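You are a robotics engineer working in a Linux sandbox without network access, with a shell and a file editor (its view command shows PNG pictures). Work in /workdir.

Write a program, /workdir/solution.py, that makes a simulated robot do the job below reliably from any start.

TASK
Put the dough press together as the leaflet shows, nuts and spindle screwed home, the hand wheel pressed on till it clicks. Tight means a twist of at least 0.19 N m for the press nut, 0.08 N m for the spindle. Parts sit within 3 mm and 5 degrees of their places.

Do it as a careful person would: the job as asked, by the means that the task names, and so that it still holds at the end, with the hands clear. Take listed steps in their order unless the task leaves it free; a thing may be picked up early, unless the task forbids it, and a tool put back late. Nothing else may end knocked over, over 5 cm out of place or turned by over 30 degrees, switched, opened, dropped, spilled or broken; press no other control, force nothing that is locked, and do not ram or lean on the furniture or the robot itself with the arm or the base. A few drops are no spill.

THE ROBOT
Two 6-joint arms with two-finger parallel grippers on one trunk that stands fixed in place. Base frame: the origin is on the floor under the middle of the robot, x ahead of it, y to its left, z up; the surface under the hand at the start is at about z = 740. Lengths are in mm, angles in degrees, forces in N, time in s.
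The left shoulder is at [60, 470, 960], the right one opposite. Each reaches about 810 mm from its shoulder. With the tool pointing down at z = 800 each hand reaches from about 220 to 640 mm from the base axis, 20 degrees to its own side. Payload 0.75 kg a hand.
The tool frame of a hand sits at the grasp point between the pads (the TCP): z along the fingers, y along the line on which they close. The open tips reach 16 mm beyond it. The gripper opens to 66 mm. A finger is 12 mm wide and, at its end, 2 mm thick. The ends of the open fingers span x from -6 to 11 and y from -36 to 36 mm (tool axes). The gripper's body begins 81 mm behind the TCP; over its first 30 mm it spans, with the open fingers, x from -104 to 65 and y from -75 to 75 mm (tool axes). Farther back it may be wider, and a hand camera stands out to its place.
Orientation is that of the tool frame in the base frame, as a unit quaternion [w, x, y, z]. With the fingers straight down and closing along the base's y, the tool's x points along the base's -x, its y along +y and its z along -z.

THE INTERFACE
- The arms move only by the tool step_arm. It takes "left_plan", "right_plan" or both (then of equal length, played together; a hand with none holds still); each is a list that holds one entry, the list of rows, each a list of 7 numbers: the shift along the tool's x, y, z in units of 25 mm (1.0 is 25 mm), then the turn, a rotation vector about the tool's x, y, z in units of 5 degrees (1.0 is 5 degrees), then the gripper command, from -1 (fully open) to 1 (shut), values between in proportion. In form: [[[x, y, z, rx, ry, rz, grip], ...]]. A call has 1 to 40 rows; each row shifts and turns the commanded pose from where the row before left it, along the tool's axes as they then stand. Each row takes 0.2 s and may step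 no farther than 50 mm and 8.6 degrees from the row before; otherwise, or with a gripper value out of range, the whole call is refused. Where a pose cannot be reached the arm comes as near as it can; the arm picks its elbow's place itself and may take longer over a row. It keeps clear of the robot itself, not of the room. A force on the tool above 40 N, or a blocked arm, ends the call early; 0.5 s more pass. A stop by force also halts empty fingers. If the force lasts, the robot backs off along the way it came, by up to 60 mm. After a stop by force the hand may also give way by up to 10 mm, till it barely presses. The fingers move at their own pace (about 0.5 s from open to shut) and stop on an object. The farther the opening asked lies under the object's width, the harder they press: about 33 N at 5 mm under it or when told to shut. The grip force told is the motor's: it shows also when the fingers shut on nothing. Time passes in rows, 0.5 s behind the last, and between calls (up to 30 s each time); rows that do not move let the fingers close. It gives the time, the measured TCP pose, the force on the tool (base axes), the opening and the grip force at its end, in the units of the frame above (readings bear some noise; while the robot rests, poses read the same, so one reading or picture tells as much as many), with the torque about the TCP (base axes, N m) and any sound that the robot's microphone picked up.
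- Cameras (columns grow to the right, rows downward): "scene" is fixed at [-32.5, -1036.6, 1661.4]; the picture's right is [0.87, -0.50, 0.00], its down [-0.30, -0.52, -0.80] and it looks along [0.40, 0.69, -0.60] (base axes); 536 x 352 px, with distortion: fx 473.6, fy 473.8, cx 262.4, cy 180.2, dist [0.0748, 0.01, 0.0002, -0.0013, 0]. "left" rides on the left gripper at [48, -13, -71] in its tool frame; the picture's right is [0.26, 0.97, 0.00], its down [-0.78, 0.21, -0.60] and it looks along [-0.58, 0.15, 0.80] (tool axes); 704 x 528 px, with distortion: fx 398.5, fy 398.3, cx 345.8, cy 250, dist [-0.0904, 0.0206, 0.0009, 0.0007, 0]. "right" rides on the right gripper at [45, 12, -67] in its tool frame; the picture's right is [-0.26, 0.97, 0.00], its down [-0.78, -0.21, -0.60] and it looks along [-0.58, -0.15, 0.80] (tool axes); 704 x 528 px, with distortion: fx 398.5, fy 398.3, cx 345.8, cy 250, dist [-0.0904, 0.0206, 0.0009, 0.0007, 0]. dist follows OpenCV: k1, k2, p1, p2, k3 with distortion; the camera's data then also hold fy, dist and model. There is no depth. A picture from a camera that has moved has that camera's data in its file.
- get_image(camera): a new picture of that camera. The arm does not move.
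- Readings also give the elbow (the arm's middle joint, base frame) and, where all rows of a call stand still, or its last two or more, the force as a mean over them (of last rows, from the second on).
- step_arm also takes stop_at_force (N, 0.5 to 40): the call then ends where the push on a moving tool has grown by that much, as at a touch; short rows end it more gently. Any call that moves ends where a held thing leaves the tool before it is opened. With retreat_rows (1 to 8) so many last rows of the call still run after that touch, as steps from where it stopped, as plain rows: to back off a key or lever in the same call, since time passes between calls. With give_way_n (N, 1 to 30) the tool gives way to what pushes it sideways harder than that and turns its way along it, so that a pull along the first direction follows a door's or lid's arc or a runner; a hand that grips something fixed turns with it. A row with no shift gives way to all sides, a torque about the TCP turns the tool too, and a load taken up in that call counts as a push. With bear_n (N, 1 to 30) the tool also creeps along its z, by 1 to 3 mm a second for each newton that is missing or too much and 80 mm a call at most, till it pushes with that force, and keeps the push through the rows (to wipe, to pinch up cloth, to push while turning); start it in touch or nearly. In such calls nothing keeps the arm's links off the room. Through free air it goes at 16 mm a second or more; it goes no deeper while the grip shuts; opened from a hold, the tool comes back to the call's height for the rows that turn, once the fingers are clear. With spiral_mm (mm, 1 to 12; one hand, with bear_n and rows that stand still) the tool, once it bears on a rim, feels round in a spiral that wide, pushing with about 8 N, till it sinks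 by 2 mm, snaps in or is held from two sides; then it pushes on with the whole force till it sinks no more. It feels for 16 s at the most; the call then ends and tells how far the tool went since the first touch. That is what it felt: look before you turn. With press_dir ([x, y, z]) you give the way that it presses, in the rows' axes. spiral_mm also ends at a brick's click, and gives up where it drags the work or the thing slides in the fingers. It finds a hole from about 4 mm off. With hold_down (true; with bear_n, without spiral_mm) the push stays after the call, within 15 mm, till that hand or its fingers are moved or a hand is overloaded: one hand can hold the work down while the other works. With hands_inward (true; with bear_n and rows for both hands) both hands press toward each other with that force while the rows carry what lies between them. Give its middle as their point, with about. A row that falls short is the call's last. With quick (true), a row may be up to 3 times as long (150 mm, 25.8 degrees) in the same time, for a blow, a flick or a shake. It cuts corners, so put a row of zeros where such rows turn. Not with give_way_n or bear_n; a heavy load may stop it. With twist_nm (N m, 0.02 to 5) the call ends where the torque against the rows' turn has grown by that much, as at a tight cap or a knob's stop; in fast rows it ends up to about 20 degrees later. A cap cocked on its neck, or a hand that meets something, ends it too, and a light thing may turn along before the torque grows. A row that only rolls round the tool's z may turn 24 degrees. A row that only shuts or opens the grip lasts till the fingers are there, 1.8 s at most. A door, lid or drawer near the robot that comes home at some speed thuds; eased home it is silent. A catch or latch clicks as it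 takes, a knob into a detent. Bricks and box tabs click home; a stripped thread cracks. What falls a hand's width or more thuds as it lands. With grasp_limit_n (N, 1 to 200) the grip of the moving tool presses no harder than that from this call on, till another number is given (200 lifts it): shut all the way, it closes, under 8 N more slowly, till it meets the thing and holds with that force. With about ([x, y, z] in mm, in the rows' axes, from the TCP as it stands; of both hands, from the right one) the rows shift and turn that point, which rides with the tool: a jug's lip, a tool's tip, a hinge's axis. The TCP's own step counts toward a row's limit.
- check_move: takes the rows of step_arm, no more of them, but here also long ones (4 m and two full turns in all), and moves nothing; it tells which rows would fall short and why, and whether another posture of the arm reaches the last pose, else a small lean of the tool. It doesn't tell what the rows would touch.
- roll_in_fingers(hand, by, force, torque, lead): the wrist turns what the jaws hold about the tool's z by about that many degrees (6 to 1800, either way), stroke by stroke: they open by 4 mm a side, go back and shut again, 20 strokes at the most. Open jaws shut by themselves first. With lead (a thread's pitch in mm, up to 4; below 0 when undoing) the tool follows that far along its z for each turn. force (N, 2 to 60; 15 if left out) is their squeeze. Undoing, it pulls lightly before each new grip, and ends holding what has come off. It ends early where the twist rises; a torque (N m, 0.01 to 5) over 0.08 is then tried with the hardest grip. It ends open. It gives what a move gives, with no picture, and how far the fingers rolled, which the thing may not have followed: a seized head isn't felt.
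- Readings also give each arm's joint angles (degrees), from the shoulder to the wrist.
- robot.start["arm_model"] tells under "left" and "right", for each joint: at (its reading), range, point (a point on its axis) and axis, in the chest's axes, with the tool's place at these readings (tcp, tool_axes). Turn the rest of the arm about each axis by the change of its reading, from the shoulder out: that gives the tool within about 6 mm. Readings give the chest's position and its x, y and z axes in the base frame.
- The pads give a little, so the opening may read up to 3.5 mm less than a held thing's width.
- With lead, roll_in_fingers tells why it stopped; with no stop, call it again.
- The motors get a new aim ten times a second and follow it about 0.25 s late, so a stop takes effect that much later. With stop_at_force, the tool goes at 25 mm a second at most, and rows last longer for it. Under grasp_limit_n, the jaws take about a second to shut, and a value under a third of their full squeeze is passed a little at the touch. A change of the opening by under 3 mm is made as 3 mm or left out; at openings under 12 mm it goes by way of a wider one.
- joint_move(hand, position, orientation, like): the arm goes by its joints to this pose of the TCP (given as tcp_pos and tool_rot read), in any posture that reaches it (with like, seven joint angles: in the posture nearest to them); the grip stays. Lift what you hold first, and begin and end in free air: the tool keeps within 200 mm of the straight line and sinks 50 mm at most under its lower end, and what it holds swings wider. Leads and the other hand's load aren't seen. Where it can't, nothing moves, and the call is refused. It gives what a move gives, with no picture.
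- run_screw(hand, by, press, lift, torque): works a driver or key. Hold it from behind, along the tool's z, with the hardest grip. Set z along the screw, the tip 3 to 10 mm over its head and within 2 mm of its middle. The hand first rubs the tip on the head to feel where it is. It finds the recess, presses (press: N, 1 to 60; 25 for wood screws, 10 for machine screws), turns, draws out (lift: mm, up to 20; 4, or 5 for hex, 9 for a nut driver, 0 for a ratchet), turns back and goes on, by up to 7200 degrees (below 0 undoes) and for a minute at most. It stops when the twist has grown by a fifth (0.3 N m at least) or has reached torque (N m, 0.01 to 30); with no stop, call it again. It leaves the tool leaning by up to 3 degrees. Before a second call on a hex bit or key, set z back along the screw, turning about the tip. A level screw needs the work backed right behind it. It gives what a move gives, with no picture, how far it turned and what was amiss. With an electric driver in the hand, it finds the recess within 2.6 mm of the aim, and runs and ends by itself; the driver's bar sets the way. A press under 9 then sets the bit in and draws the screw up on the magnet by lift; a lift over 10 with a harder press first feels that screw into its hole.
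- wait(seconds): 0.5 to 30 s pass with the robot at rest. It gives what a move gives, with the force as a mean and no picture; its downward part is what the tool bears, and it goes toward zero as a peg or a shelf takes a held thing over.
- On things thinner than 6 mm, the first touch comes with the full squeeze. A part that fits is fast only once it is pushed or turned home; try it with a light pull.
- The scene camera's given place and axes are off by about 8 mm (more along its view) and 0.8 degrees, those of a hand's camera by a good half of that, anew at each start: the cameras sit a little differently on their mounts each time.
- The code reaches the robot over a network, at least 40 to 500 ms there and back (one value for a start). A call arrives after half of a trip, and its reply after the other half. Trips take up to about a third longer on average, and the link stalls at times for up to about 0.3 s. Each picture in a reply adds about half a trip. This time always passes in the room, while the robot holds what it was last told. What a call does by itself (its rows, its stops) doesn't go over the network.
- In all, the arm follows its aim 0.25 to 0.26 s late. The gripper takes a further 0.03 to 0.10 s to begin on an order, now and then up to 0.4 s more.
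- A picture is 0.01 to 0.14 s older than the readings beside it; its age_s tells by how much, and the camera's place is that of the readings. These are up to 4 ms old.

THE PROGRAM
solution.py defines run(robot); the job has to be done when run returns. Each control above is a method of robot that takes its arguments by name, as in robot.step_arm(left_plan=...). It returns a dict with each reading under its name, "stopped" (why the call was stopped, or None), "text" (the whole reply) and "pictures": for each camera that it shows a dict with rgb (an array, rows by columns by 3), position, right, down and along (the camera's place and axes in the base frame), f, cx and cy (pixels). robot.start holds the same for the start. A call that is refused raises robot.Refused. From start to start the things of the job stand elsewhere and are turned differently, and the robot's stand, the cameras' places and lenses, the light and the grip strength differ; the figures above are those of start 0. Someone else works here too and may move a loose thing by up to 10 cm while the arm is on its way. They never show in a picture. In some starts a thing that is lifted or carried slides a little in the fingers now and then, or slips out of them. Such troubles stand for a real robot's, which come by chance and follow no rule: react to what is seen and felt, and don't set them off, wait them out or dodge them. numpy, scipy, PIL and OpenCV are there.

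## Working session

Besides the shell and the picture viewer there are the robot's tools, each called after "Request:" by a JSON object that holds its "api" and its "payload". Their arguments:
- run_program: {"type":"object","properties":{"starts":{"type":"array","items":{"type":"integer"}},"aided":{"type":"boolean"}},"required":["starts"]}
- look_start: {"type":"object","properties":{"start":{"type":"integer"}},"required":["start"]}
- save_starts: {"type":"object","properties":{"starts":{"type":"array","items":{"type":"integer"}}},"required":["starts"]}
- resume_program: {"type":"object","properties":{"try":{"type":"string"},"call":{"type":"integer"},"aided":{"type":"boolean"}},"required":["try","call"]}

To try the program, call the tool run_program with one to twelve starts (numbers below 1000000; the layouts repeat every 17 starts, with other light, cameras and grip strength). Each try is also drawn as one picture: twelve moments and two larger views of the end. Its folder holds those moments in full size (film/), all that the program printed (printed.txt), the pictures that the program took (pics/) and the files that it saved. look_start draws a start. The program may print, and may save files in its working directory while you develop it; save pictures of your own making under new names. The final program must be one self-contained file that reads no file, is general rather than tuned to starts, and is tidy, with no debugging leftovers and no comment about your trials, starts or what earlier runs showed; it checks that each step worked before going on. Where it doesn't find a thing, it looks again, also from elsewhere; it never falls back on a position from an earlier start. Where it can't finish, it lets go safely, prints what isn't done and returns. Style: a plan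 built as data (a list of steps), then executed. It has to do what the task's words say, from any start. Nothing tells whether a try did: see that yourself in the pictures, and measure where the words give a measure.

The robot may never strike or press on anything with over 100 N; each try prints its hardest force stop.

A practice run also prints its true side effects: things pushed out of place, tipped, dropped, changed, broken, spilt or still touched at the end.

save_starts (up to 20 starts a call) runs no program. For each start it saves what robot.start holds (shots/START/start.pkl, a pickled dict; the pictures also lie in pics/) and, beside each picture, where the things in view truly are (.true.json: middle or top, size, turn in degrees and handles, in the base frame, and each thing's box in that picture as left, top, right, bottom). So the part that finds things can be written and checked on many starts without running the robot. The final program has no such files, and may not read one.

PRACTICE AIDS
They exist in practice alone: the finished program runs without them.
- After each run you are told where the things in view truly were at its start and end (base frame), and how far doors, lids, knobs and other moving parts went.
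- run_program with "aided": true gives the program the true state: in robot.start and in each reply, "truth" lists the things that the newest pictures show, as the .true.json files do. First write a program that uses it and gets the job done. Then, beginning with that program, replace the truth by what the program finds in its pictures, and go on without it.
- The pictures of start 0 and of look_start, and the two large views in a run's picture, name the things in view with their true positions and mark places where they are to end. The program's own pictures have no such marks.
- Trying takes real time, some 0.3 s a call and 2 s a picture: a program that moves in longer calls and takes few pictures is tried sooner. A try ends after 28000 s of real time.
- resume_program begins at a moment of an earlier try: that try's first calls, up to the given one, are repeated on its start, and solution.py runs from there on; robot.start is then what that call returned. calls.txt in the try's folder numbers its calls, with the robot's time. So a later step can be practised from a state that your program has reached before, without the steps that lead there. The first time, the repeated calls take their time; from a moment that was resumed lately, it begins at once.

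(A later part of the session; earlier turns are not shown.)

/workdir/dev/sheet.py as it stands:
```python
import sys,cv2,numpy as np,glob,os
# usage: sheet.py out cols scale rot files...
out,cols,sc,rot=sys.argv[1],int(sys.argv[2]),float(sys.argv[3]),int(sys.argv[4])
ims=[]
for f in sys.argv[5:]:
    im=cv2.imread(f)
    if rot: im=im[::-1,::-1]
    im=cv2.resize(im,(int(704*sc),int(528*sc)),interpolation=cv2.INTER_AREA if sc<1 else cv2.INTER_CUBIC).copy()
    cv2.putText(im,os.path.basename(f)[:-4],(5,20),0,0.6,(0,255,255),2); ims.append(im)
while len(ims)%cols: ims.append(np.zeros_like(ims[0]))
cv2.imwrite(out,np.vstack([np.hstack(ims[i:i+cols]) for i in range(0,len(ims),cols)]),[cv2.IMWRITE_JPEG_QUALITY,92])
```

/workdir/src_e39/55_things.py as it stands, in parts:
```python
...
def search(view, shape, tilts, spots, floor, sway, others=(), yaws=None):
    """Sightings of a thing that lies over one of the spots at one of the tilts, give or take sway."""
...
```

View /tmp/b95.png

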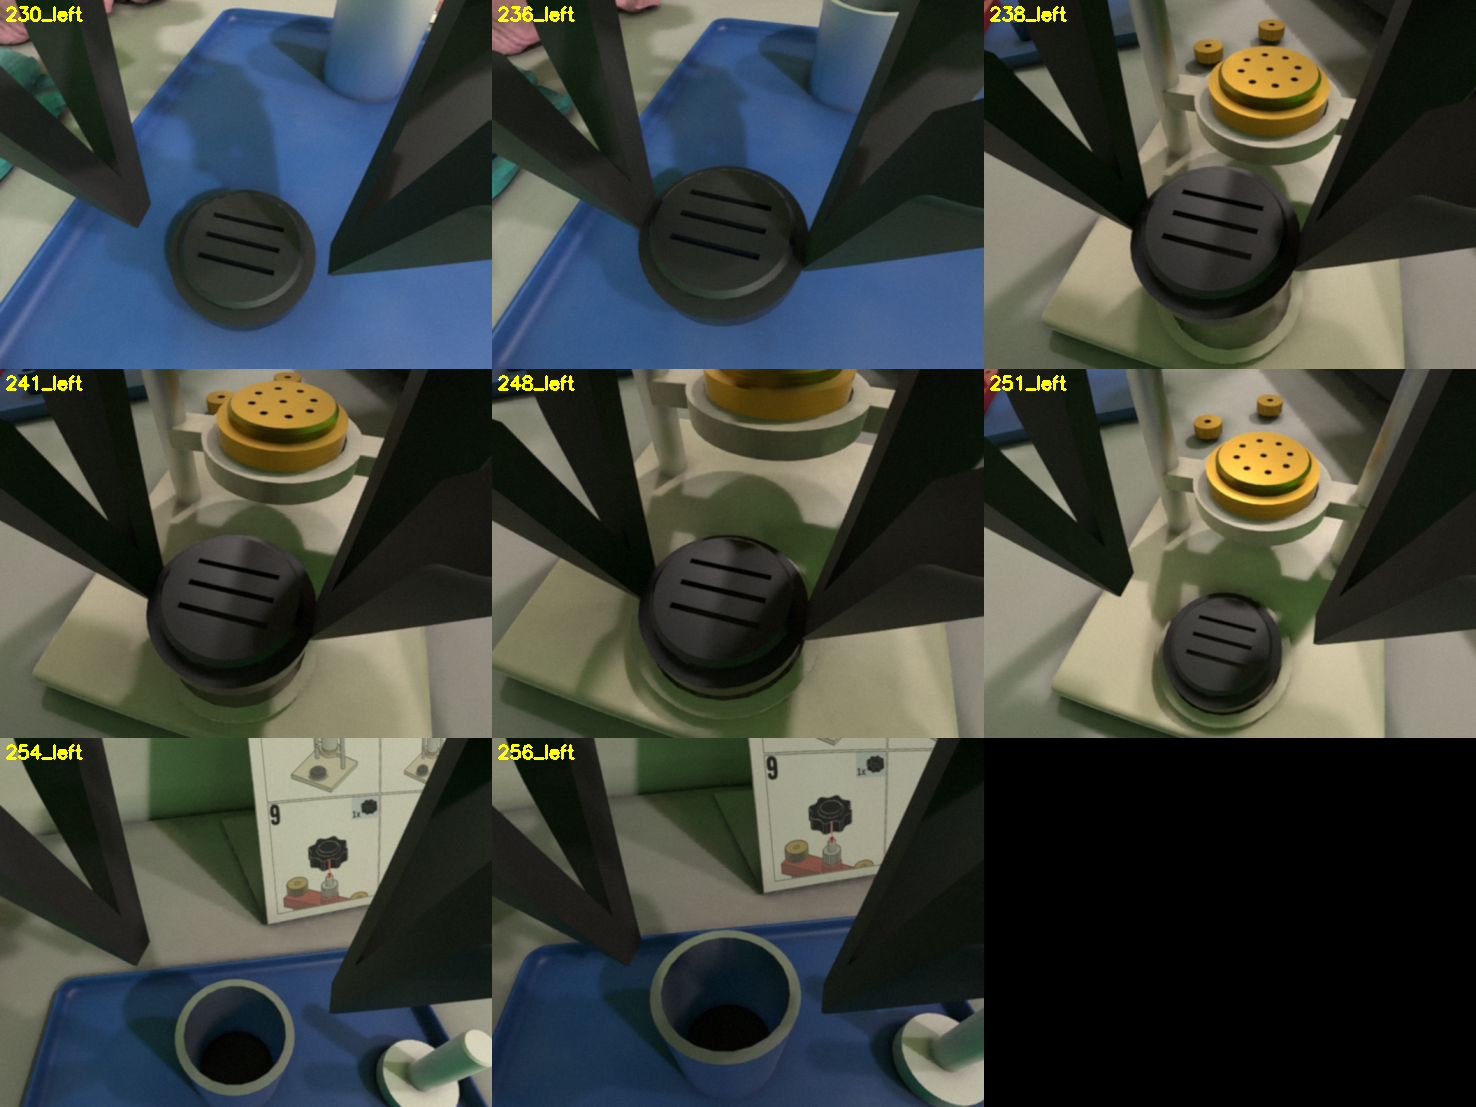

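```bash
cd /workdir; P=runs/039_start95/pics; python dev/sheet.py /tmp/b95.png 4 0.55 1 $(ls $P/*.png | awk -F/ '{n=$NF; split(n,a,"_"); if (a[1]>=262) print $0}' | head -16); sed -n 1,200p dev/dbg.py; cat dev/build.py
```

```text
import pickle, time, os, sys
np.set_printoptions(precision=2, suppress=True, linewidth=220)
def log(*a):
    tidy = lambda x: round(float(x), 2) if isinstance(x, (float, np.floating)) else tuple(map(tidy, x)) if isinstance(x, tuple) else x
    with open('log.txt', 'a') as f: print(*map(tidy, a), file=f)
def extra(r): return [l for l in r['text'].split('\n') if l and not l.startswith(('t:', 'left_', 'right_', 'chest', 'left j', 'right j', 'stops so far'))] or ''
def overlay(view, items, sc=1.5):
    im = cv2.resize(view.rgb[:, :, ::-1], None, fx=sc, fy=sc, interpolation=cv2.INTER_CUBIC)
    im = (255 * (im / 255.) ** 0.8).astype(np.uint8)
    cs, _ = cv2.findContours(view.free.astype(np.uint8), cv2.RETR_LIST, cv2.CHAIN_APPROX_SIMPLE)
    cv2.polylines(im, [(c * sc).astype(np.int32) for c in cs], True, (120, 120, 0), 1)
    for k, (m, T) in enumerate(items):
        e = view.edges(m, T, items[:k] + items[k + 1:])
        for p in (e.pixels + 0.5) * sc - 0.5: cv2.circle(im, tuple((p * 16).round().astype(int).tolist()), 18, [(0, 255, 255), (255, 0, 255), (0, 255, 0), (255, 255, 0), (0, 0, 255)][k % 5], -1, cv2.LINE_AA, 4)
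    return im[::-1, ::-1].copy()
SNAP=[0]
def snap(tag, view, items):
    back = inv(view.arm.camera(view)); SNAP[0] += 1
    im = overlay(view, [(m, back @ T) for m, T in items], 1.5); name = 's%03d_%s' % (SNAP[0], tag.replace(' ', '_'))
    with open('snaps.pkl', 'ab') as f: pickle.dump(dict(name=name, png=cv2.imencode('.png', view.rgb)[1], lens=view.lens, free=np.packbits(view.free), hand=view.arm.hand, gap=view.arm.gap, mount=view.arm.mount, camera=inv(back), items=[([k for k, v in globals().items() if v is m][0], back @ T) for m, T in items]), f)
    cv2.imwrite(name + '.jpg', im, [cv2.IMWRITE_JPEG_QUALITY, 88]); log('  snap', name)
RESUME = None
def checkpoint(bench, number, name):
    t = max(a.reply['t'] for a in bench.arms.values())
    log('=== STEP', number, name, 't', t, 'cpu', time.process_time(), 'calls', CALLS[0])
    ix = lambda a: None if a is None else a.name
    d = dict(number=number, state=bench.gauge.state.copy(), doubt=bench.gauge.doubt.copy(), found=bench.stand_found, touched=bench.stand_touched, calls=CALLS[0], snap=SNAP[0],
             things={t.name: {k: v for k, v in vars(t).items() if k not in ('shape', 'holds', 'grabs', 'name', 'hand', 'least')} for t in bench.things},
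             arms={h: {k: v for k, v in vars(a).items() if k not in ('robot', 'error', 'reply', 'held', 'hold')} for h, a in bench.arms.items()})
    pickle.dump(d, open('state_%02d.pkl' % number, 'wb'))
    return number >= STOP
STOP = 99
CALLS = [0]; TRUTH = {}
INJECT = 0; DROPS = Counter(); DICE = []
def inject(bench, robot, k):
    if not DICE: DICE.append(np.random.default_rng(INJECT * 1000 + int(''.join(c for c in os.getcwd().split('start')[-1].split('_')[0] if c.isdigit()) or 0)))
    key = [x for x in k if x.endswith('_plan')][0]; arm = bench.arms[key[:-5]]; rows = np.array(k[key][0]); dice = DICE[0]
    if not arm.held or len(k) > 1 or DROPS[arm.held.name] >= 1 + (arm.held.hand == 'right' and arm.held.name != 'yoke') or arm.opening: return None
    far = norm(rows[:, :3], axis=1) * 25
    if far.sum() < 3 or dice.random() > 1.02 - np.exp(-far.sum() / 450): return None
    i = dice.choice(len(rows), p=(far + 1) / (far + 1).sum()); rows = rows[:i + 2]
    rows[i:, 6] = max(-1, 1 - 2 * (arm.gap + 12) / FULL_OPENING)
    robot.step_arm(**{key: [rows.tolist() + [[0] * 6 + [rows[-1, 6]]]]})
    r = robot.step_arm(**{key: [[[0] * 6 + [1]] * 3]}); DROPS[arm.held.name] += 1
    log('  INJECTED', arm.held.name, r[arm.hand + '_tcp_pos'], r[arm.hand + '_finger_gap'])
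    return dict(r, stopped='injected')
def truly(part):
    name = {'barrel': 'press barrel', 'first nut': 'press nut', 'second nut': 'press nut'}.get(part.name, part.name)
    return [(t['centre'], t.get('yaw')) for t in TRUTH.get('now') or [] if t['name'] == name]
def restore(bench):
    robot = bench.robot
    class Spy:
        start, Refused = robot.start, robot.Refused
        def __getattr__(self, name):
            def call(**k):
                CALLS[0] += 1
                r = name == 'step_arm' and INJECT and inject(bench, robot, k) or getattr(robot, name)(**k)
                if name == 'get_image': TRUTH['now'] = r.get('truth')
                return r
            return call
    bench.robot = Spy()
    for a in bench.arms.values(): a.robot = bench.robot
    if not RESUME: return 0
    d = pickle.load(open(RESUME, 'rb'))
    bench.gauge.state[:], bench.gauge.doubt, bench.stand_found = d['state'], d['doubt'], d['found']
    if 'active' in d:
        for h, a in bench.arms.items(): a.parked = h != d['active']
    for t in bench.things: vars(t).update(d['things'][t.name])
    for h, a in bench.arms.items(): vars(a).update(d['arms'][h])
    CALLS[0] = d['calls'] + 3; bench.stand_touched = d.get('touched', True)
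    return d['number']
def compare(bench, arm, stand):
    tr = TRUTH.get('now') or []
    st = [t for t in tr if t['name'] == 'press stand']
    if not st: return
    S = frame(Rz(st[0]['yaw']), (*st[0]['centre'][:2], TABLE))
    S = min([S @ frame(Rz(k)) for k in (0, 90, 180, 270)], key=lambda s: abs(wrap(heading(s[:2, 0]) - heading(stand[:2, 0]))))
    near = [(t['name'], apply(inv(S), t['centre']).round(1).tolist()) for t in tr if 'centre' in t and t is not st[0] and norm(apply(inv(S), t['centre'])[:2]) < 90]
    log('  truth', near, 'believed held', apply(inv(stand) @ arm.pose @ arm.grip, (0, 0, arm.held.shape.height / 2)) if arm.held else None, 'stand', st[0]['centre'], st[0]['yaw'])
plain_run = run
def run(robot):
    if RESUME:
        robot.start.update({k: v for k, v in robot.wait(seconds=0.5).items() if k != 'pictures'})
        robot.start['pictures'] = {h: robot.get_image(camera=h)['pictures'][h] for h in SIDE}
    plain_run(robot)
import glob, sys, re
mode = sys.argv[1] if len(sys.argv) > 1 else 'dev'
s = ''.join(open(f).read() for f in sorted(glob.glob('/workdir/src/*.py')))
if mode == 'final':
    s = ''.join(l for l in s.splitlines(True) if not l.rstrip().endswith('#dbg'))
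else:
    import os; s += open('/workdir/dev/dbg.py').read().replace('@TEST@', 'TEST=' + os.environ.get('TEST', ''))
    import os
    s += open('/workdir/dev/exp.py').read() if os.environ.get('TEST') else ''
    s += '\nSTOP = %s\n' % os.environ.get('STOP', 99)
    s += 'INJECT = %s\n' % os.environ.get('INJECT', 0)
    if mode != 'dev':
        d = glob.glob('/workdir/runs/%s*' % mode)[0]
        s += '\nRESUME = %r\n' % ('%s/state_%02d.pkl' % (d, int(sys.argv[2])))
        import pickle; print(d, 'calls', pickle.load(open('%s/state_%02d.pkl' % (d, int(sys.argv[2])), 'rb'))['calls'])
compile(s, 'solution.py', 'exec')
open('/workdir/solution.py', 'w').write(s)
print(len(s.splitlines()), 'lines')
```

View /tmp/b95.png

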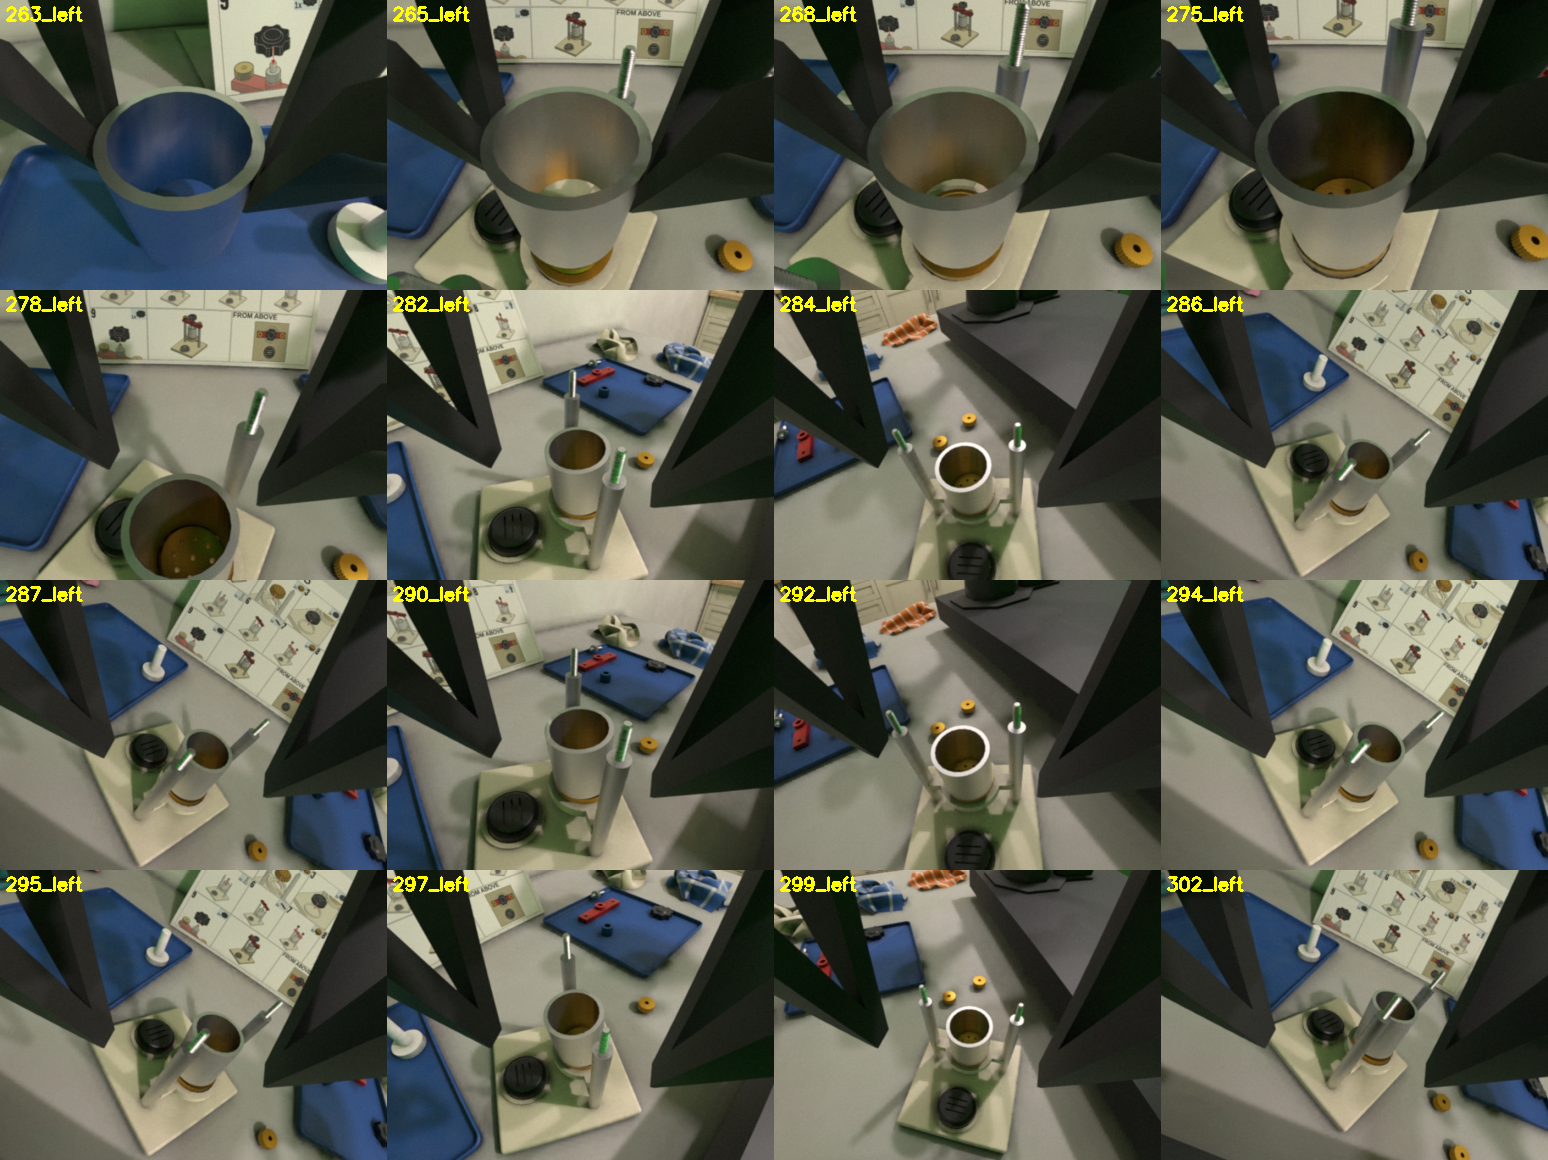

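```bash
cd /workdir; python - <<'E'
import re,glob
for d in sorted(glob.glob('runs/038_*')+glob.glob('runs/026_*')+glob.glob('runs/037_*')):
    step=None; out=[]
    for l in open(d+'/log.txt'):
        m=re.match(r'=== STEP (\d+)',l)
        if m: step=int(m.group(1))
        if step==8 and re.match(r'  (sunk|felt|entered|watch)',l):
            k=l.split()[0]
            v=re.findall(r'\[([^\]]*)\]',l)
            a=[float(x) for x in v[0].replace(',',' ').split()]
            out.append('%s(%.1f %.1f z%.1f t%.1f)'%(k,a[0],a[1],a[2],(a[3]**2+a[4]**2)**.5))
    print(d[5:],' '.join(out)[:230])
E
P=runs/039_start88/pics; ls $P | grep png | wc -l; awk '{print $1,$2,$4}' runs/039_start88/calls.txt | awk 'NR>1 && $2-p>14 {print p, $0} {p=$2}' | head -20
```

```text
026_start64 sunk(0.8 -0.5 z1.4 t0.4) entered(0.2 -0.2 z1.0 t0.8) watch(0.2 -0.7 z0.8 t0.2) sunk(-2.1 -0.6 z-1.4 t3.3) entered(-2.5 -0.1 z-1.7 t3.3) watch(0.9 -2.8 z5.6 t0.5) watch(0.8 0.7 z1.3 t0.1)
026_start65 sunk(2.0 0.0 z2.1 t0.3) entered(0.4 0.6 z1.8 t2.9) watch(-0.0 0.1 z0.7 t0.0)
026_start66 watch(-0.0 0.0 z0.1 t0.1) watch(-0.4 -0.4 z0.4 t0.5) watch(-0.2 0.1 z0.3 t0.2) watch(-0.5 0.4 z-0.0 t0.1) sunk(-0.3 -0.5 z0.6 t0.1) entered(-0.7 -0.2 z0.8 t0.0) watch(-0.6 -0.6 z0.9 t0.2)
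026_start67 sunk(0.0 -0.5 z0.7 t0.2) entered(0.1 0.4 z0.6 t0.1) watch(0.4 -0.5 z0.8 t0.2)
026_start68 sunk(1.0 0.1 z1.1 t0.1) entered(0.3 -0.1 z0.7 t0.1) watch(0.8 -0.1 z0.8 t0.2)
026_start69 sunk(-0.4 0.4 z0.5 t0.7) entered(0.3 0.0 z0.7 t0.6) watch(0.6 -0.6 z0.8 t0.2)
026_start70 sunk(-1.0 0.5 z1.1 t0.7) entered(0.0 1.1 z1.0 t0.9) watch(0.1 0.5 z0.8 t0.1)
026_start71 sunk(0.6 -0.6 z1.0 t0.5) entered(0.3 -0.1 z0.9 t0.6) watch(-0.1 0.7 z1.1 t0.1)
026_start72 sunk(-0.0 -0.0 z1.1 t0.4) entered(-0.5 0.3 z0.8 t0.6) watch(-0.1 0.0 z0.8 t0.1)
026_start73 sunk(-0.2 0.1 z0.6 t0.2) entered(-0.6 -0.1 z0.7 t0.1) watch(-0.4 -0.2 z0.9 t0.2)
037_start13 sunk(0.9 -0.3 z0.9 t0.2) entered(0.6 0.7 z0.7 t0.3) watch(0.9 0.3 z0.9 t0.2)
037_start30 sunk(0.1 -0.5 z1.3 t0.3) entered(-0.1 -0.4 z0.7 t0.2) watch(0.2 -0.9 z0.9 t0.1)
037_start47 sunk(0.5 0.5 z0.5 t0.4) entered(-0.0 -0.3 z0.8 t0.4) watch(0.5 -0.6 z1.0 t0.2)
037_start64 sunk(-0.1 -0.5 z1.2 t0.5) entered(-0.3 -1.2 z0.8 t0.7) watch(-0.4 -0.8 z1.1 t0.3)
038_start74 sunk(1.4 -1.2 z5.0 t1.0) felt(1.2 -2.2 z-0.3 t3.4) entered(-0.9 -0.1 z0.8 t0.3) watch(-1.4 -0.1 z0.6 t0.2)
038_start75 sunk(5.2 -2.7 z4.3 t0.7) felt(1.1 -1.4 z-0.3 t0.1) entered(0.3 -0.6 z1.1 t1.1) watch(0.5 -0.6 z1.4 t0.3)
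038_start76 sunk(0.4 -0.2 z0.6 t0.3) entered(0.1 0.5 z0.8 t0.2) watch(0.3 0.4 z0.9 t0.1)
038_start77 sunk(3.1 -0.3 z3.5 t0.3) felt(2.4 -1.8 z-1.5 t0.6) entered(1.1 -0.3 z0.5 t0.4) watch(1.0 -0.4 z0.7 t0.3)
038_start78 sunk(-0.3 0.1 z1.5 t0.6) entered(1.0 0.5 z1.0 t0.7) watch(0.9 -0.1 z1.1 t0.1)
038_start79 sunk(3.2 -0.8 z2.2 t0.4) entered(0.8 -0.2 z2.5 t4.5) sunk(0.5 -0.7 z2.2 t4.4) watch(0.4 -0.6 z0.6 t0.3)
038_start80 sunk(1.0 0.6 z0.7 t0.4) entered(0.2 0.3 z0.8 t0.2) watch(0.6 0.1 z1.0 t0.1)
038_start81 sunk(-0.0 -0.6 z1.5 t0.1) entered(0.2 -0.8 z0.8 t0.2) watch(0.4 -0.8 z1.1 t0.2)
038_start82 sunk(0.9 -0.4 z4.5 t0.4) felt(0.8 -0.2 z-0.7 t2.6) entered(-1.0 0.9 z1.4 t1.7) watch(-0.5 0.7 z0.7 t0.1)
038_start83 sunk(0.8 0.1 z1.1 t0.4) entered(0.2 -0.0 z0.7 t0.1) watch(0.7 -0.0 z1.0 t0.2)
303
98.1 60 112.4 step_arm
327.4 168 345.0 step_arm
496.5 254 513.8 step_arm
```

View /workdir/runs/039_start88/film.png

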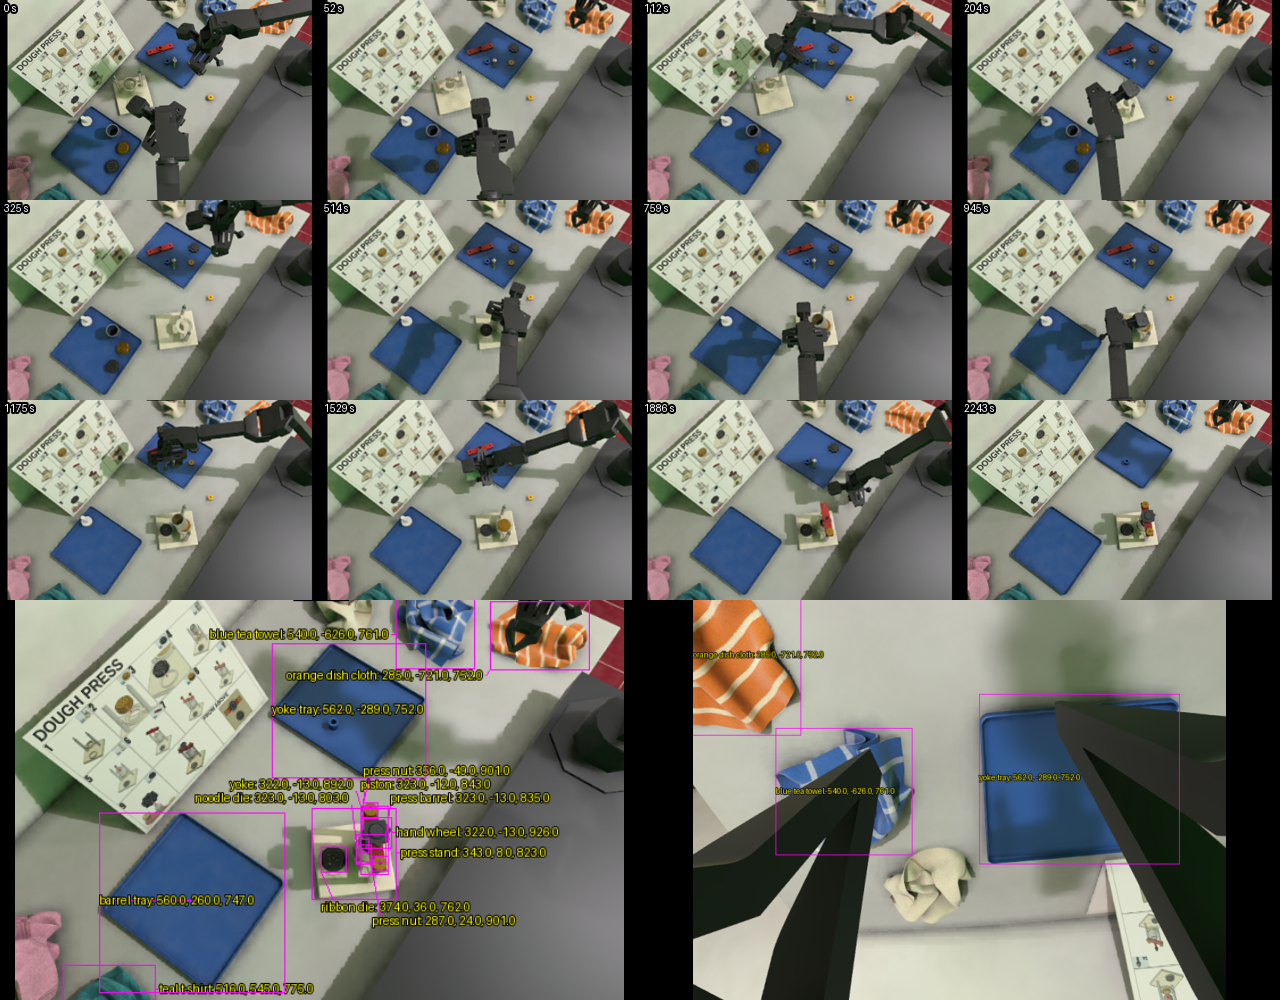

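```bash
cd /workdir; P=runs/039_start88/pics; python - <<'E'
import glob,os
calls=[l.split() for l in open('runs/039_start88/calls.txt') if l[0].isdigit()]
im=[c for c in calls if c[3]=='get_image']
pics=sorted(p for p in glob.glob('runs/039_start88/pics/*.png') if not os.path.basename(p).startswith('000'))
pics.sort(key=lambda p:int(os.path.basename(p).split('_')[0]))
print(len(im),len(pics))
print([(c[0],c[1],os.path.basename(p)[:-4]) for c,p in zip(im,pics) if 480<float(c[1])<600])
print([(c[0],c[1],os.path.basename(p)[:-4]) for c,p in zip(im,pics) if 1150<float(c[1])<1600][::3])
sel=[p for c,p in zip(im,pics) if 485<float(c[1])<560][:12]
open('/tmp/sel','w').write(' '.join(sel))
E
python dev/sheet.py /tmp/b88.png 4 0.55 1 $(cat /tmp/sel)
```

```text
300 300
[('245', '483.3', '286_left'), ('247', '486.0', '288_left'), ('255', '514.0', '297_left'), ('258', '520.5', '300_left'), ('262', '526.5', '304_left'), ('264', '530.8', '306_left'), ('266', '537.0', '308_left'), ('267', '537.6', '309_left'), ('269', '541.7', '312_left'), ('271', '545.9', '314_left'), ('273', '552.0', '316_left'), ('274', '552.7', '317_left'), ('275', '553.2', '318_left'), ('277', '558.4', '320_left'), ('279', '562.2', '322_left'), ('281', '573.1', '325_left'), ('283', '578.4', '327_left'), ('285', '588.4', '329_left'), ('287', '594.5', '331_left'), ('288', '595.0', '332_left'), ('290', '599.1', '334_left')]
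[('451', '1156.5', '507_left'), ('458', '1181.5', '515_right'), ('465', '1201.7', '522_left'), ('471', '1224.4', '528_left'), ('479', '1247.2', '537_left'), ('484', '1268.3', '542_left'), ('490', '1295.2', '548_left'), ('495', '1306.5', '554_left'), ('502', '1332.8', '561_right'), ('510', '1364.1', '569_right'), ('516', '1382.6', '576_right'), ('522', '1410.1', '582_right'), ('527', '1426.4', '587_right'), ('533', '1445.9', '593_right'), ('541', '1473.0', '602_left'), ('547', '1495.4', '608_left'), ('554', '1513.1', '615_right'), ('565', '1537.7', '627_right'), ('575', '1553.0', '637_right'), ('587', '1577.0', '649_left'), ('596', '1593.3', '658_left')]
```

View /tmp/b88.png

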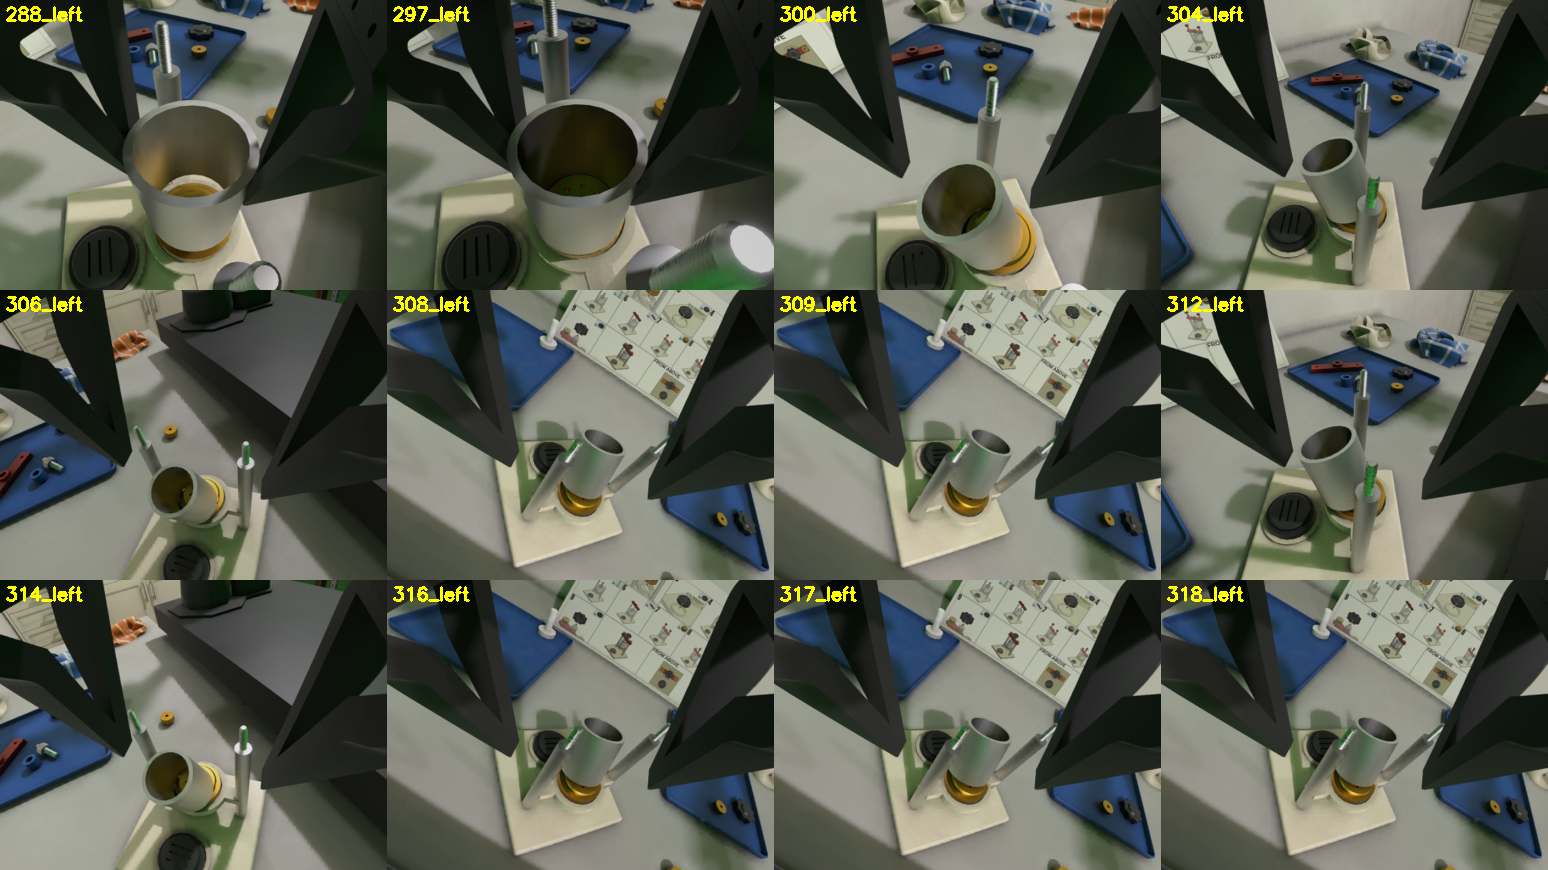

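```bash
cd /workdir; for s in 75 77 82 79; do echo "--- $s"; awk '/=== STEP 8/{f=1} /=== STEP 9/{f=0} f' runs/038_start$s/log.txt | grep -v "snap\|route\|loose\|find" | awk '/best turn/{g=1} g' | cut -c1-210 | grep -v "^    send [0-9]* [0-9.]* lag.*\] $" ; done
```

```text
--- 75
  best turn 8.9 165
  held barrel 0.8 145.91 [ 0.04  0.03 -0.07  0.06  0.04  0.  ]
  stand left 0 0.63 197.0 [ 0.43 -0.92  0.2   0.03 -0.11  0.15]
  base noodle die (0.81, 0.89, 1.71, 86.56) [ 0.01  0.64  0.2  -0.05  0.01 -0.  ]
  held barrel 0.81 145.87 [ 0.05  0.05 -0.02  0.07 -0.04  0.  ]
  stand left 0 0.66 189.0 [-0.01 -0.55  0.47  0.01 -0.05  0.08]
  base noodle die (0.81, 0.87, 1.68, 90.87) [ 0.08  0.6   0.27 -0.02  0.02 -0.  ]
   creep 7 [ 1.45 -0.46 -4.28]
   creep 4 [ 0.82 -1.07 -2.81]
   creep 2.5 [-0.3 -1.4 -1.4]
   creep 2.5 [-0.49 -1.   -0.89]
   creep 2.5 [-1.25  0.68  0.43]
  sunk 5 [ 5.19 -2.67  4.28 -0.54 -0.38  0.13] [8.1, -14.9, 8.1]
    send 3 459.7 lag [ 0.08  0.38  0.28 -0.28  0.17  0.21] ['the left tool went since the first touch: [-3.9, 1.3, -4.4]', 'stopped in row 3 (left hand): it sank and bears again, or is held from two sides; the 
  felt 5 [ 1.06 -1.44 -0.32  0.04  0.05  0.12] [-0.7, 0.9, 0.2] ['the left tool went since the first touch: [-3.9, 1.3, -4.4]', 'stopped in row 3 (left hand): it sank and bears again, or is held from two sides;
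  held barrel 0.76 143.89 [-0.58  0.58  1.14  0.74  0.63  0.  ]
  stand left 0 0.65 173.0 [ 0.12 -0.16  0.48  0.09 -0.05  0.03]
  base noodle die (0.8, 0.89, 1.7, 78.5) [ 0.09  0.72  0.75 -0.07  0.01 -0.  ]
  entered True [ 0.33 -0.56  1.07  0.84  0.71  0.06]
  stand left 0 0.74 179.0 [-0.01 -0.22  0.22  0.06 -0.1   0.01]
  watch barrel (0.82, 1, 1.82, 136.94) [ 0.52 -0.64  1.36  0.16  0.27 -0.  ] z 67.16 tcp [ -6.32  39.29 171.13]
--- 77
  best turn 9.33 195
  held barrel 0.72 139.45 [-0.03  0.13 -0.01  0.16  0.02  0.  ]
  stand left 0 0.58 265.26 [-0.23 -0.36  0.08  0.06 -0.06 -0.03]
  base noodle die (0.69, 0.75, 1.44, 89.95) [ 0.02 -0.   -0.03  0.04  0.11 -0.  ]
  held barrel 0.74 141.49 [ 0.05  0.03 -0.11  0.05  0.07  0.  ]
  stand left 0 0.55 263.21 [-0.1  -0.14  0.17  0.   -0.02  0.04]
  base noodle die (0.7, 0.7, 1.4, 78.39) [ 0.21  0.28 -0.1   0.08  0.06  0.  ]
   creep 7 [ 2.11 -0.21 -5.39]
   creep 4 [ 1.85 -0.62 -2.72]
   creep 2.5 [ 1.07 -1.13 -1.72]
   creep 2.5 [ 0.81 -1.35  0.18]
   creep 2.5 [ 0.19 -0.12  1.08]
  sunk 5 [ 3.09 -0.3   3.53 -0.23  0.26 -0.41] [0.2, -1.4, 5.2]
    send 3 492.3 lag [ 0.08  0.05  1.38  0.24 -0.57 -0.52] ['the left tool went since the first touch: [-1.2, -0.4, -3.8]']
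  felt 5 [ 2.35 -1.81 -1.49 -0.48  0.31 -0.84] [2.6, -5.0, 12.9] ['the left tool went since the first touch: [-1.2, -0.4, -3.8]']
  held barrel 0.77 139.51 [-1.59  0.94  1.93  0.82 -0.05 -0.  ]
  stand left 0 0.63 226.09 [-0.34 -0.54  0.11  0.04 -0.06 -0.06]
  base noodle die (0.49, 0.72, 1.21, 77.66) [ 0.1  -0.18  0.06  0.02  0.05 -0.  ]
  entered True [ 1.15 -0.27  0.48  0.23  0.29 -0.7 ]
  stand left 0 0.67 230.0 [ 0.54  0.55 -0.34  0.14 -0.05 -0.08]
  watch barrel (0.82, 1, 1.82, 151.31) [ 0.97 -0.42  0.71  0.21  0.18 -0.  ] z 66.51 tcp [-10.35  31.77 159.53]
--- 82
  best turn 9.0 180
  held barrel 0.81 142.68 [ 0.14  0.07 -0.03  0.15 -0.07 -0.01]
  stand left 0 0.67 195.0 [-0.64 -0.58  0.17 -0.02  0.   -0.01]
  base noodle die (0.76, 0.55, 1.3, 66.98) [ 0.15  0.25 -0.08  0.03  0.04  0.  ]
  held barrel 0.82 142.68 [-0.02 -0.01  0.01 -0.01  0.01  0.  ]
  stand left 0 0.67 211.98 [-0.29 -0.32  0.3  -0.02  0.04 -0.03]
  base noodle die (0.78, 0.61, 1.39, 70.29) [ 0.26  0.24 -0.08  0.02  0.01  0.  ]
   creep 7 [ 1.22 -0.01 -4.67]
   creep 4 [ 0.39  0.15 -5.48]
   creep 2.5 [-0.24 -0.07 -4.36]
   creep 2.5 [-0.32 -0.17 -1.66]
   creep 2.5 [-0.1  -0.67  1.04]
  sunk 5 [ 0.95 -0.41  4.52 -0.36 -0.08 -0.13] [-0.7, 2.5, 4.3]
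    send 3 384.2 lag [-0.25 -2.06  5.92  0.54 -4.98 -2.9 ] ['the left tool went since the first touch: [-2.0, 2.9, -2.5]']
  felt 5 [ 0.78 -0.2  -0.71 -2.26 -1.35 -2.63] [6.1, -17.2, 7.7] ['the left tool went since the first touch: [-2.0, 2.9, -2.5]']
  held barrel 0.8 135.98 [-1.84  1.69  1.99  1.15  0.31 -0.08]
  stand left 0 0.64 192.0 [ 0.06 -0.08  0.33 -0.02  0.02  0.12]
  base noodle die (0.73, 0.75, 1.48, 33.57) [ 0.28  0.34  0.03  0.01  0.02 -0.  ]
  entered True [-1.03  0.94  1.35 -1.21 -1.22 -2.85]
  stand left 0 0.71 250.95 [-0.49 -0.34  0.1   0.01  0.02 -0.21]
  watch barrel (0.85, 1, 1.85, 138.97) [-0.48  0.72  0.68  0.13 -0.02 -0.  ] z 66.48 tcp [  2.44  16.76 147.64]
--- 79
  best turn 9.33 165
  held barrel 0.78 142.02 [-0.01  0.11 -0.3   0.15 -0.04  0.  ]
  stand left 0 0.65 228.0 [ 1.6   0.09  0.18  0.02 -0.12 -0.07]
  base noodle die (0.73, 0.78, 1.51, 102.66) [-0.43 -0.41  0.14  0.11  0.02 -0.  ]
  held barrel 0.79 142.05 [ 0.06  0.04 -0.07  0.02  0.03  0.  ]
  stand left 0 0.64 238.94 [ 0.73 -0.36  0.12  0.   -0.06  0.06]
  base noodle die (0.75, 0.78, 1.53, 82.33) [-0.57 -0.41  0.06  0.11  0.03 -0.  ]
   creep 7 [ 0.29 -1.78 -4.31]
   creep 4 [ 3.58 -0.06 -2.85]
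   creep 2.5 [ 3.42 -1.06 -0.37]
   creep 2.5 [ 0.23 -1.54  0.64]
   creep 2.5 [-1.02  0.95  0.04]
  sunk 5 [ 3.25 -0.76  2.23 -0.35  0.08 -0.09] [5.2, -11.5, 8.6]
  held barrel 0.86 133.31 [-2.85  0.19  0.19  0.27  4.51 -0.01]
  stand left 0 0.67 193.0 [ 0.37 -0.2   0.16 -0.01 -0.07  0.02]
  base noodle die (0.57, 0.72, 1.29, 70.06) [-0.21 -0.15  0.17  0.03  0.03  0.  ]
  entered True [ 0.76 -0.21  2.47  0.01  4.49 -0.1 ]
  sunk 5 [ 0.46 -0.65  2.19  0.01  4.38 -0.1 ] [4.2, -7.6, 12.5]
  stand left 0 0.7 212.0 [ 0.38  0.04 -0.13 -0.   -0.09 -0.09]
  watch barrel (0.82, 1, 1.82, 142.75) [ 0.44 -0.59  0.56  0.27  0.08  0.  ] z 66.36 tcp [ -5.13  35.71 157.62]
```

```bash
cd /workdir; python - <<'E'
import re,glob
for d in sorted(glob.glob('runs/038_*')+glob.glob('runs/026_*')+glob.glob('runs/037_*')):
    step=None; L=open(d+'/log.txt').read().split('\n'); t0=0
    for i,l in enumerate(L):
        m=re.match(r'=== STEP (\d+) (.*?) t ',l)
        if m: step=m.group(2)
        if l.startswith('  felt'):
            sends=[x for x in L[max(0,i-6):i] if x.startswith('    send')]
            dt=float(sends[-1].split()[2])-float(sends[-2].split()[2])
            lag=re.search(r'lag (\[.*?\])',sends[-1]).group(1)
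            f=re.findall(r'\[([^\]]*)\]',l)
            nxt=[x for x in L[i:i+25] if x.startswith('  watch')][:1]
            print(d[5:],step[:22].ljust(22),'%4.1f'%dt,'STOP' if 'stopped' in l else 'none',lag,'F',f[1], '|', (re.search(r'tcp (.*)',nxt[0]).group(1) if nxt else ''))
E
grep -h "felt" runs/038_start75/log.txt | head -1 | cut -c 100-500; grep -h "felt" runs/0[23]*/log.txt | grep -o "'[a-z][^']*'" | sed 's/[-0-9.]\+/N/g' | sort | uniq -c | sort -rn | head
```

```text
026_start65 lay the ribbon die in  16.9 none [ 0.05 -1.5   3.75 -0.27 -3.23  1.5 ] F 13.3, -14.2, 5.8 | [ 10.69 -33.32  77.42]
026_start65 screw the second nut h  5.8 STOP [-0.25 -1.12  4.3   0.08 -3.57 -0.07] F -2.8, -4.4, -2.3 | [-48.38  30.67 213.24]
026_start66 press the hand wheel o  2.7 STOP [ 0.23  0.77  1.02 -0.15 -1.29  0.05] F 3.3, 7.1, 5.2 | [  2.93  29.94 254.07]
026_start67 lay the noodle die in  17.0 none [ 0.07  0.    1.59 -0.28 -0.97  1.73] F 11.3, -14.3, 6.0 | [-15.88  32.37 122.62]
026_start67 screw the second nut h  7.4 STOP [-0.3  -0.61  1.44  0.24 -1.32 -0.54] F -2.4, -5.1, -2.1 | [-48.99  30.27 217.63]
026_start68 lay the ribbon die in  10.8 none [ 2.43  3.33 -8.1  -0.74  5.27  1.6 ] F -13.2, 16.2, 7.2 | 
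026_start68 lay the ribbon die in  12.0 none [ 2.65  2.2  -5.09 -1.03  1.93  4.53] F 3.7, -3.6, 8.3 | 
026_start68 lay the ribbon die in  16.9 none [-0.33  1.38 -1.95 -0.03  2.41 -2.29] F 5.3, -9.8, 8.6 | [ 15.3  -22.92  87.51]
026_start68 screw the second nut h 17.4 STOP [ 0.22 -0.86  4.23  0.1  -3.54 -0.34] F 1.0, 3.4, 0.6 | [-49.77  32.71 216.22]
026_start69 screw the second nut h 13.8 STOP [-0.    1.   -1.03  0.12 -0.25  0.09] F 3.7, 5.3, 4.0 | 
026_start69 screw the second nut h 12.7 STOP [-0.64  0.22  1.27  3.37  0.67 -4.31] F -1.7, -1.3, -0.2 | [-50.73  29.99 214.07]
026_start69 screw the spindle home 17.0 none [ 0.71  0.45  2.11 -2.78  2.32  4.27] F 3.1, 10.2, 10.9 | 
026_start70 screw the second nut h  7.1 STOP [-0.03 -0.91  1.97  0.15 -1.49 -0.55] F -6.9, -8.6, -5.0 | [-50.98  31.14 213.35]
026_start70 press the hand wheel o  3.4 STOP [-0.    0.51  1.48 -0.02 -1.42 -0.  ] F -3.9, -5.6, -1.7 | [  2.48  28.45 252.05]
026_start71 lay the noodle die in  16.8 none [ 0.05 -1.07  2.64 -0.04 -1.91 -0.17] F -5.2, 4.5, 8.1 | [ -1.1   20.59 116.18]
026_start72 lay the noodle die in  17.2 none [-0.41 -0.03  1.25  1.12 -0.62 -2.67] F 0.0, -12.3, 7.5 | [-14.54  59.14 124.72]
026_start72 screw the second nut h  5.2 STOP [-0.06 -0.64  4.29 -0.15 -4.01 -0.04] F 1.1, 1.8, 1.2 | [-49.48  30.96 213.28]
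026_start73 screw the first nut ho  5.1 STOP [ 0.17 -0.67  3.93  0.29 -3.08  0.04] F -2.2, -5.7, -1.3 | [ 50.24  27.11 216.76]
026_start73 screw the second nut h  7.1 STOP [-0.02 -0.58  1.33 -0.02 -0.78 -0.45] F -2.7, -4.8, -2.0 | [-50.85  30.56 212.11]
026_start73 screw the spindle home  4.0 STOP [ 0.01  1.8   1.   -3.    1.97  4.28] F -1.6, -2.2, 3.0 | [  2.44  31.58 230.81]
037_start30 lay the noodle die in  17.1 none [-0.34  0.72  0.28  0.07  0.19 -0.92] F 4.5, -10.1, 9.0 | [ -2.05  34.75 126.09]
037_start30 put the yoke on the st  8.3 STOP [ 0.1   0.01  6.66 -0.33 -6.66  0.43] F 2.6, -5.6, 1.9 | [ -4.3   31.59 223.48]
038_start74 lay the noodle die in  17.0 none [ 0.01  0.19  1.1   0.23 -0.55 -1.19] F 9.9, -16.8, 6.0 | [  1.22  29.34 124.34]
038_start74 set the barrel on the  17.7 none [ 0.07 -1.21  6.26 -0.17 -5.51  0.52] F 6.9, -14.3, 10.8 | [  1.28  24.4  172.18]
038_start74 screw the first nut ho  7.0 STOP [-0.18 -0.62  1.69  0.23 -1.52 -0.36] F 2.8, 5.3, 3.6 | [ 47.47  30.98 219.79]
038_start75 set the barrel on the   9.7 STOP [ 0.08  0.38  0.28 -0.28  0.17  0.21] F -0.7, 0.9, 0.2 | [ -6.32  39.29 171.13]
038_start77 set the barrel on the  17.4 none [ 0.08  0.05  1.38  0.24 -0.57 -0.52] F 2.6, -5.0, 12.9 | [-10.35  31.77 159.53]
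038_start78 screw the first nut ho 17.6 none [ 0.19  0.42  3.27 -0.37 -3.79  0.96] F 1.5, 1.1, 6.2 | [ 48.45  28.1  212.31]
038_start78 press the hand wheel o  7.9 STOP [ 0.01 -1.14  6.32 -0.01 -6.17  0.17] F 6.1, 9.4, 5.4 | [  0.49  30.45 253.03]
038_start79 screw the second nut h  4.8 STOP [ 0.26  0.69  2.22 -0.26 -2.27  0.46] F 1.5, 3.9, 2.8 | [-50.93  31.31 215.21]
038_start79 screw the spindle home  3.0 STOP [-0.19  2.35 -0.   -2.54  1.2   3.01] F 0.7, -0.3, 0.2 | [  1.28  33.72 231.03]
038_start80 screw the first nut ho  8.4 STOP [ 0.11 -0.56  3.26  0.12 -2.51  0.05] F 2.5, 4.7, 3.2 | [ 47.99  26.62 217.79]
038_start80 screw the second nut h 11.4 STOP [-0.05 -0.73  1.66  0.37 -1.34 -0.88] F 8.6, 12.7, 6.3 | [-51.87  29.96 214.16]
038_start80 press the hand wheel o  9.3 STOP [-0.24 -0.92  5.03  0.2  -4.72 -0.39] F 5.6, 10.7, 4.7 | [  1.54  29.78 249.47]
038_start81 screw the first nut ho  8.0 STOP [ 0.03 -0.31  1.33  0.13 -1.39 -0.35] F -3.2, -6.0, -4.1 | 
038_start81 screw the first nut ho 12.9 STOP [ 1.7   1.09 -1.04 -2.38 -0.73  2.88] F -2.9, -7.1, -2.3 | 
038_start81 screw the first nut ho  7.8 STOP [ 0.17  1.09 -0.96 -0.79 -0.7   1.26] F -1.2, -4.3, -2.4 | 
038_start81 screw the first nut ho 12.4 STOP [ 0.48 -0.52  1.8  -2.06 -2.21  2.98] F -1.1, -3.5, 0.9 | [ 50.42  31.   215.08]
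038_start81 screw the second nut h  5.0 STOP [ 0.14 -0.83  2.46  0.01 -1.88  0.18] F 2.0, 3.4, 4.0 | [-50.56  30.93 215.69]
038_start82 set the barrel on the  17.6 none [-0.25 -2.06  5.92  0.54 -4.98 -2.9 ] F 6.1, -17.2, 7.7 | [  2.44  16.76 147.64]
038_start82 screw the first nut ho  5.3 STOP [ 0.33 -0.21  1.19 -0.11 -0.97  0.44] F 1.2, 3.9, 3.2 | [ 48.21  29.81 212.75]
038_start82 screw the second nut h 12.3 STOP [ 0.03 -1.14  2.56  0.34 -1.69 -0.55] F -1.0, -1.9, -1.8 | [-52.04  30.88 216.03]
038_start83 screw the first nut ho  4.5 STOP [-0.19 -1.12  2.72  0.4  -1.99  0.03] F 0.2, 0.5, 0.5 | [ 50.75  30.13 217.72]
038_start83 screw the second nut h 11.2 STOP [ 0.05 -0.14  0.5  -0.14 -0.86  0.2 ] F -0.9, -2.7, -0.3 | 
038_start83 screw the second nut h  6.8 STOP [-0.78 -0.61  1.59  3.81 -1.1  -4.43] F -1.3, 0.5, 0.4 | [-49.99  31.77 215.04]
t touch: [-3.9, 1.3, -4.4]', 'stopped in row 3 (left hand): it sank and bears again, or is held from two sides; the commanded pose is now the measured one']
     47 'the right tool went since the first touch: [N, N, N]'
     42 'stopped in row N (right hand): it sank and bears again, or is held from two sides; the commanded pose is now the measured one'
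     30 'the left tool went since the first touch: [N, N, N]'
      8 'stopped in row N (left hand): it sank and bears again, or is held from two sides; the commanded pose is now the measured one'
      1 'stopped in row N (left hand): the force on the tool passed its limit at N N (the readings are from after the stop); the commanded pose is now the measured one'
```

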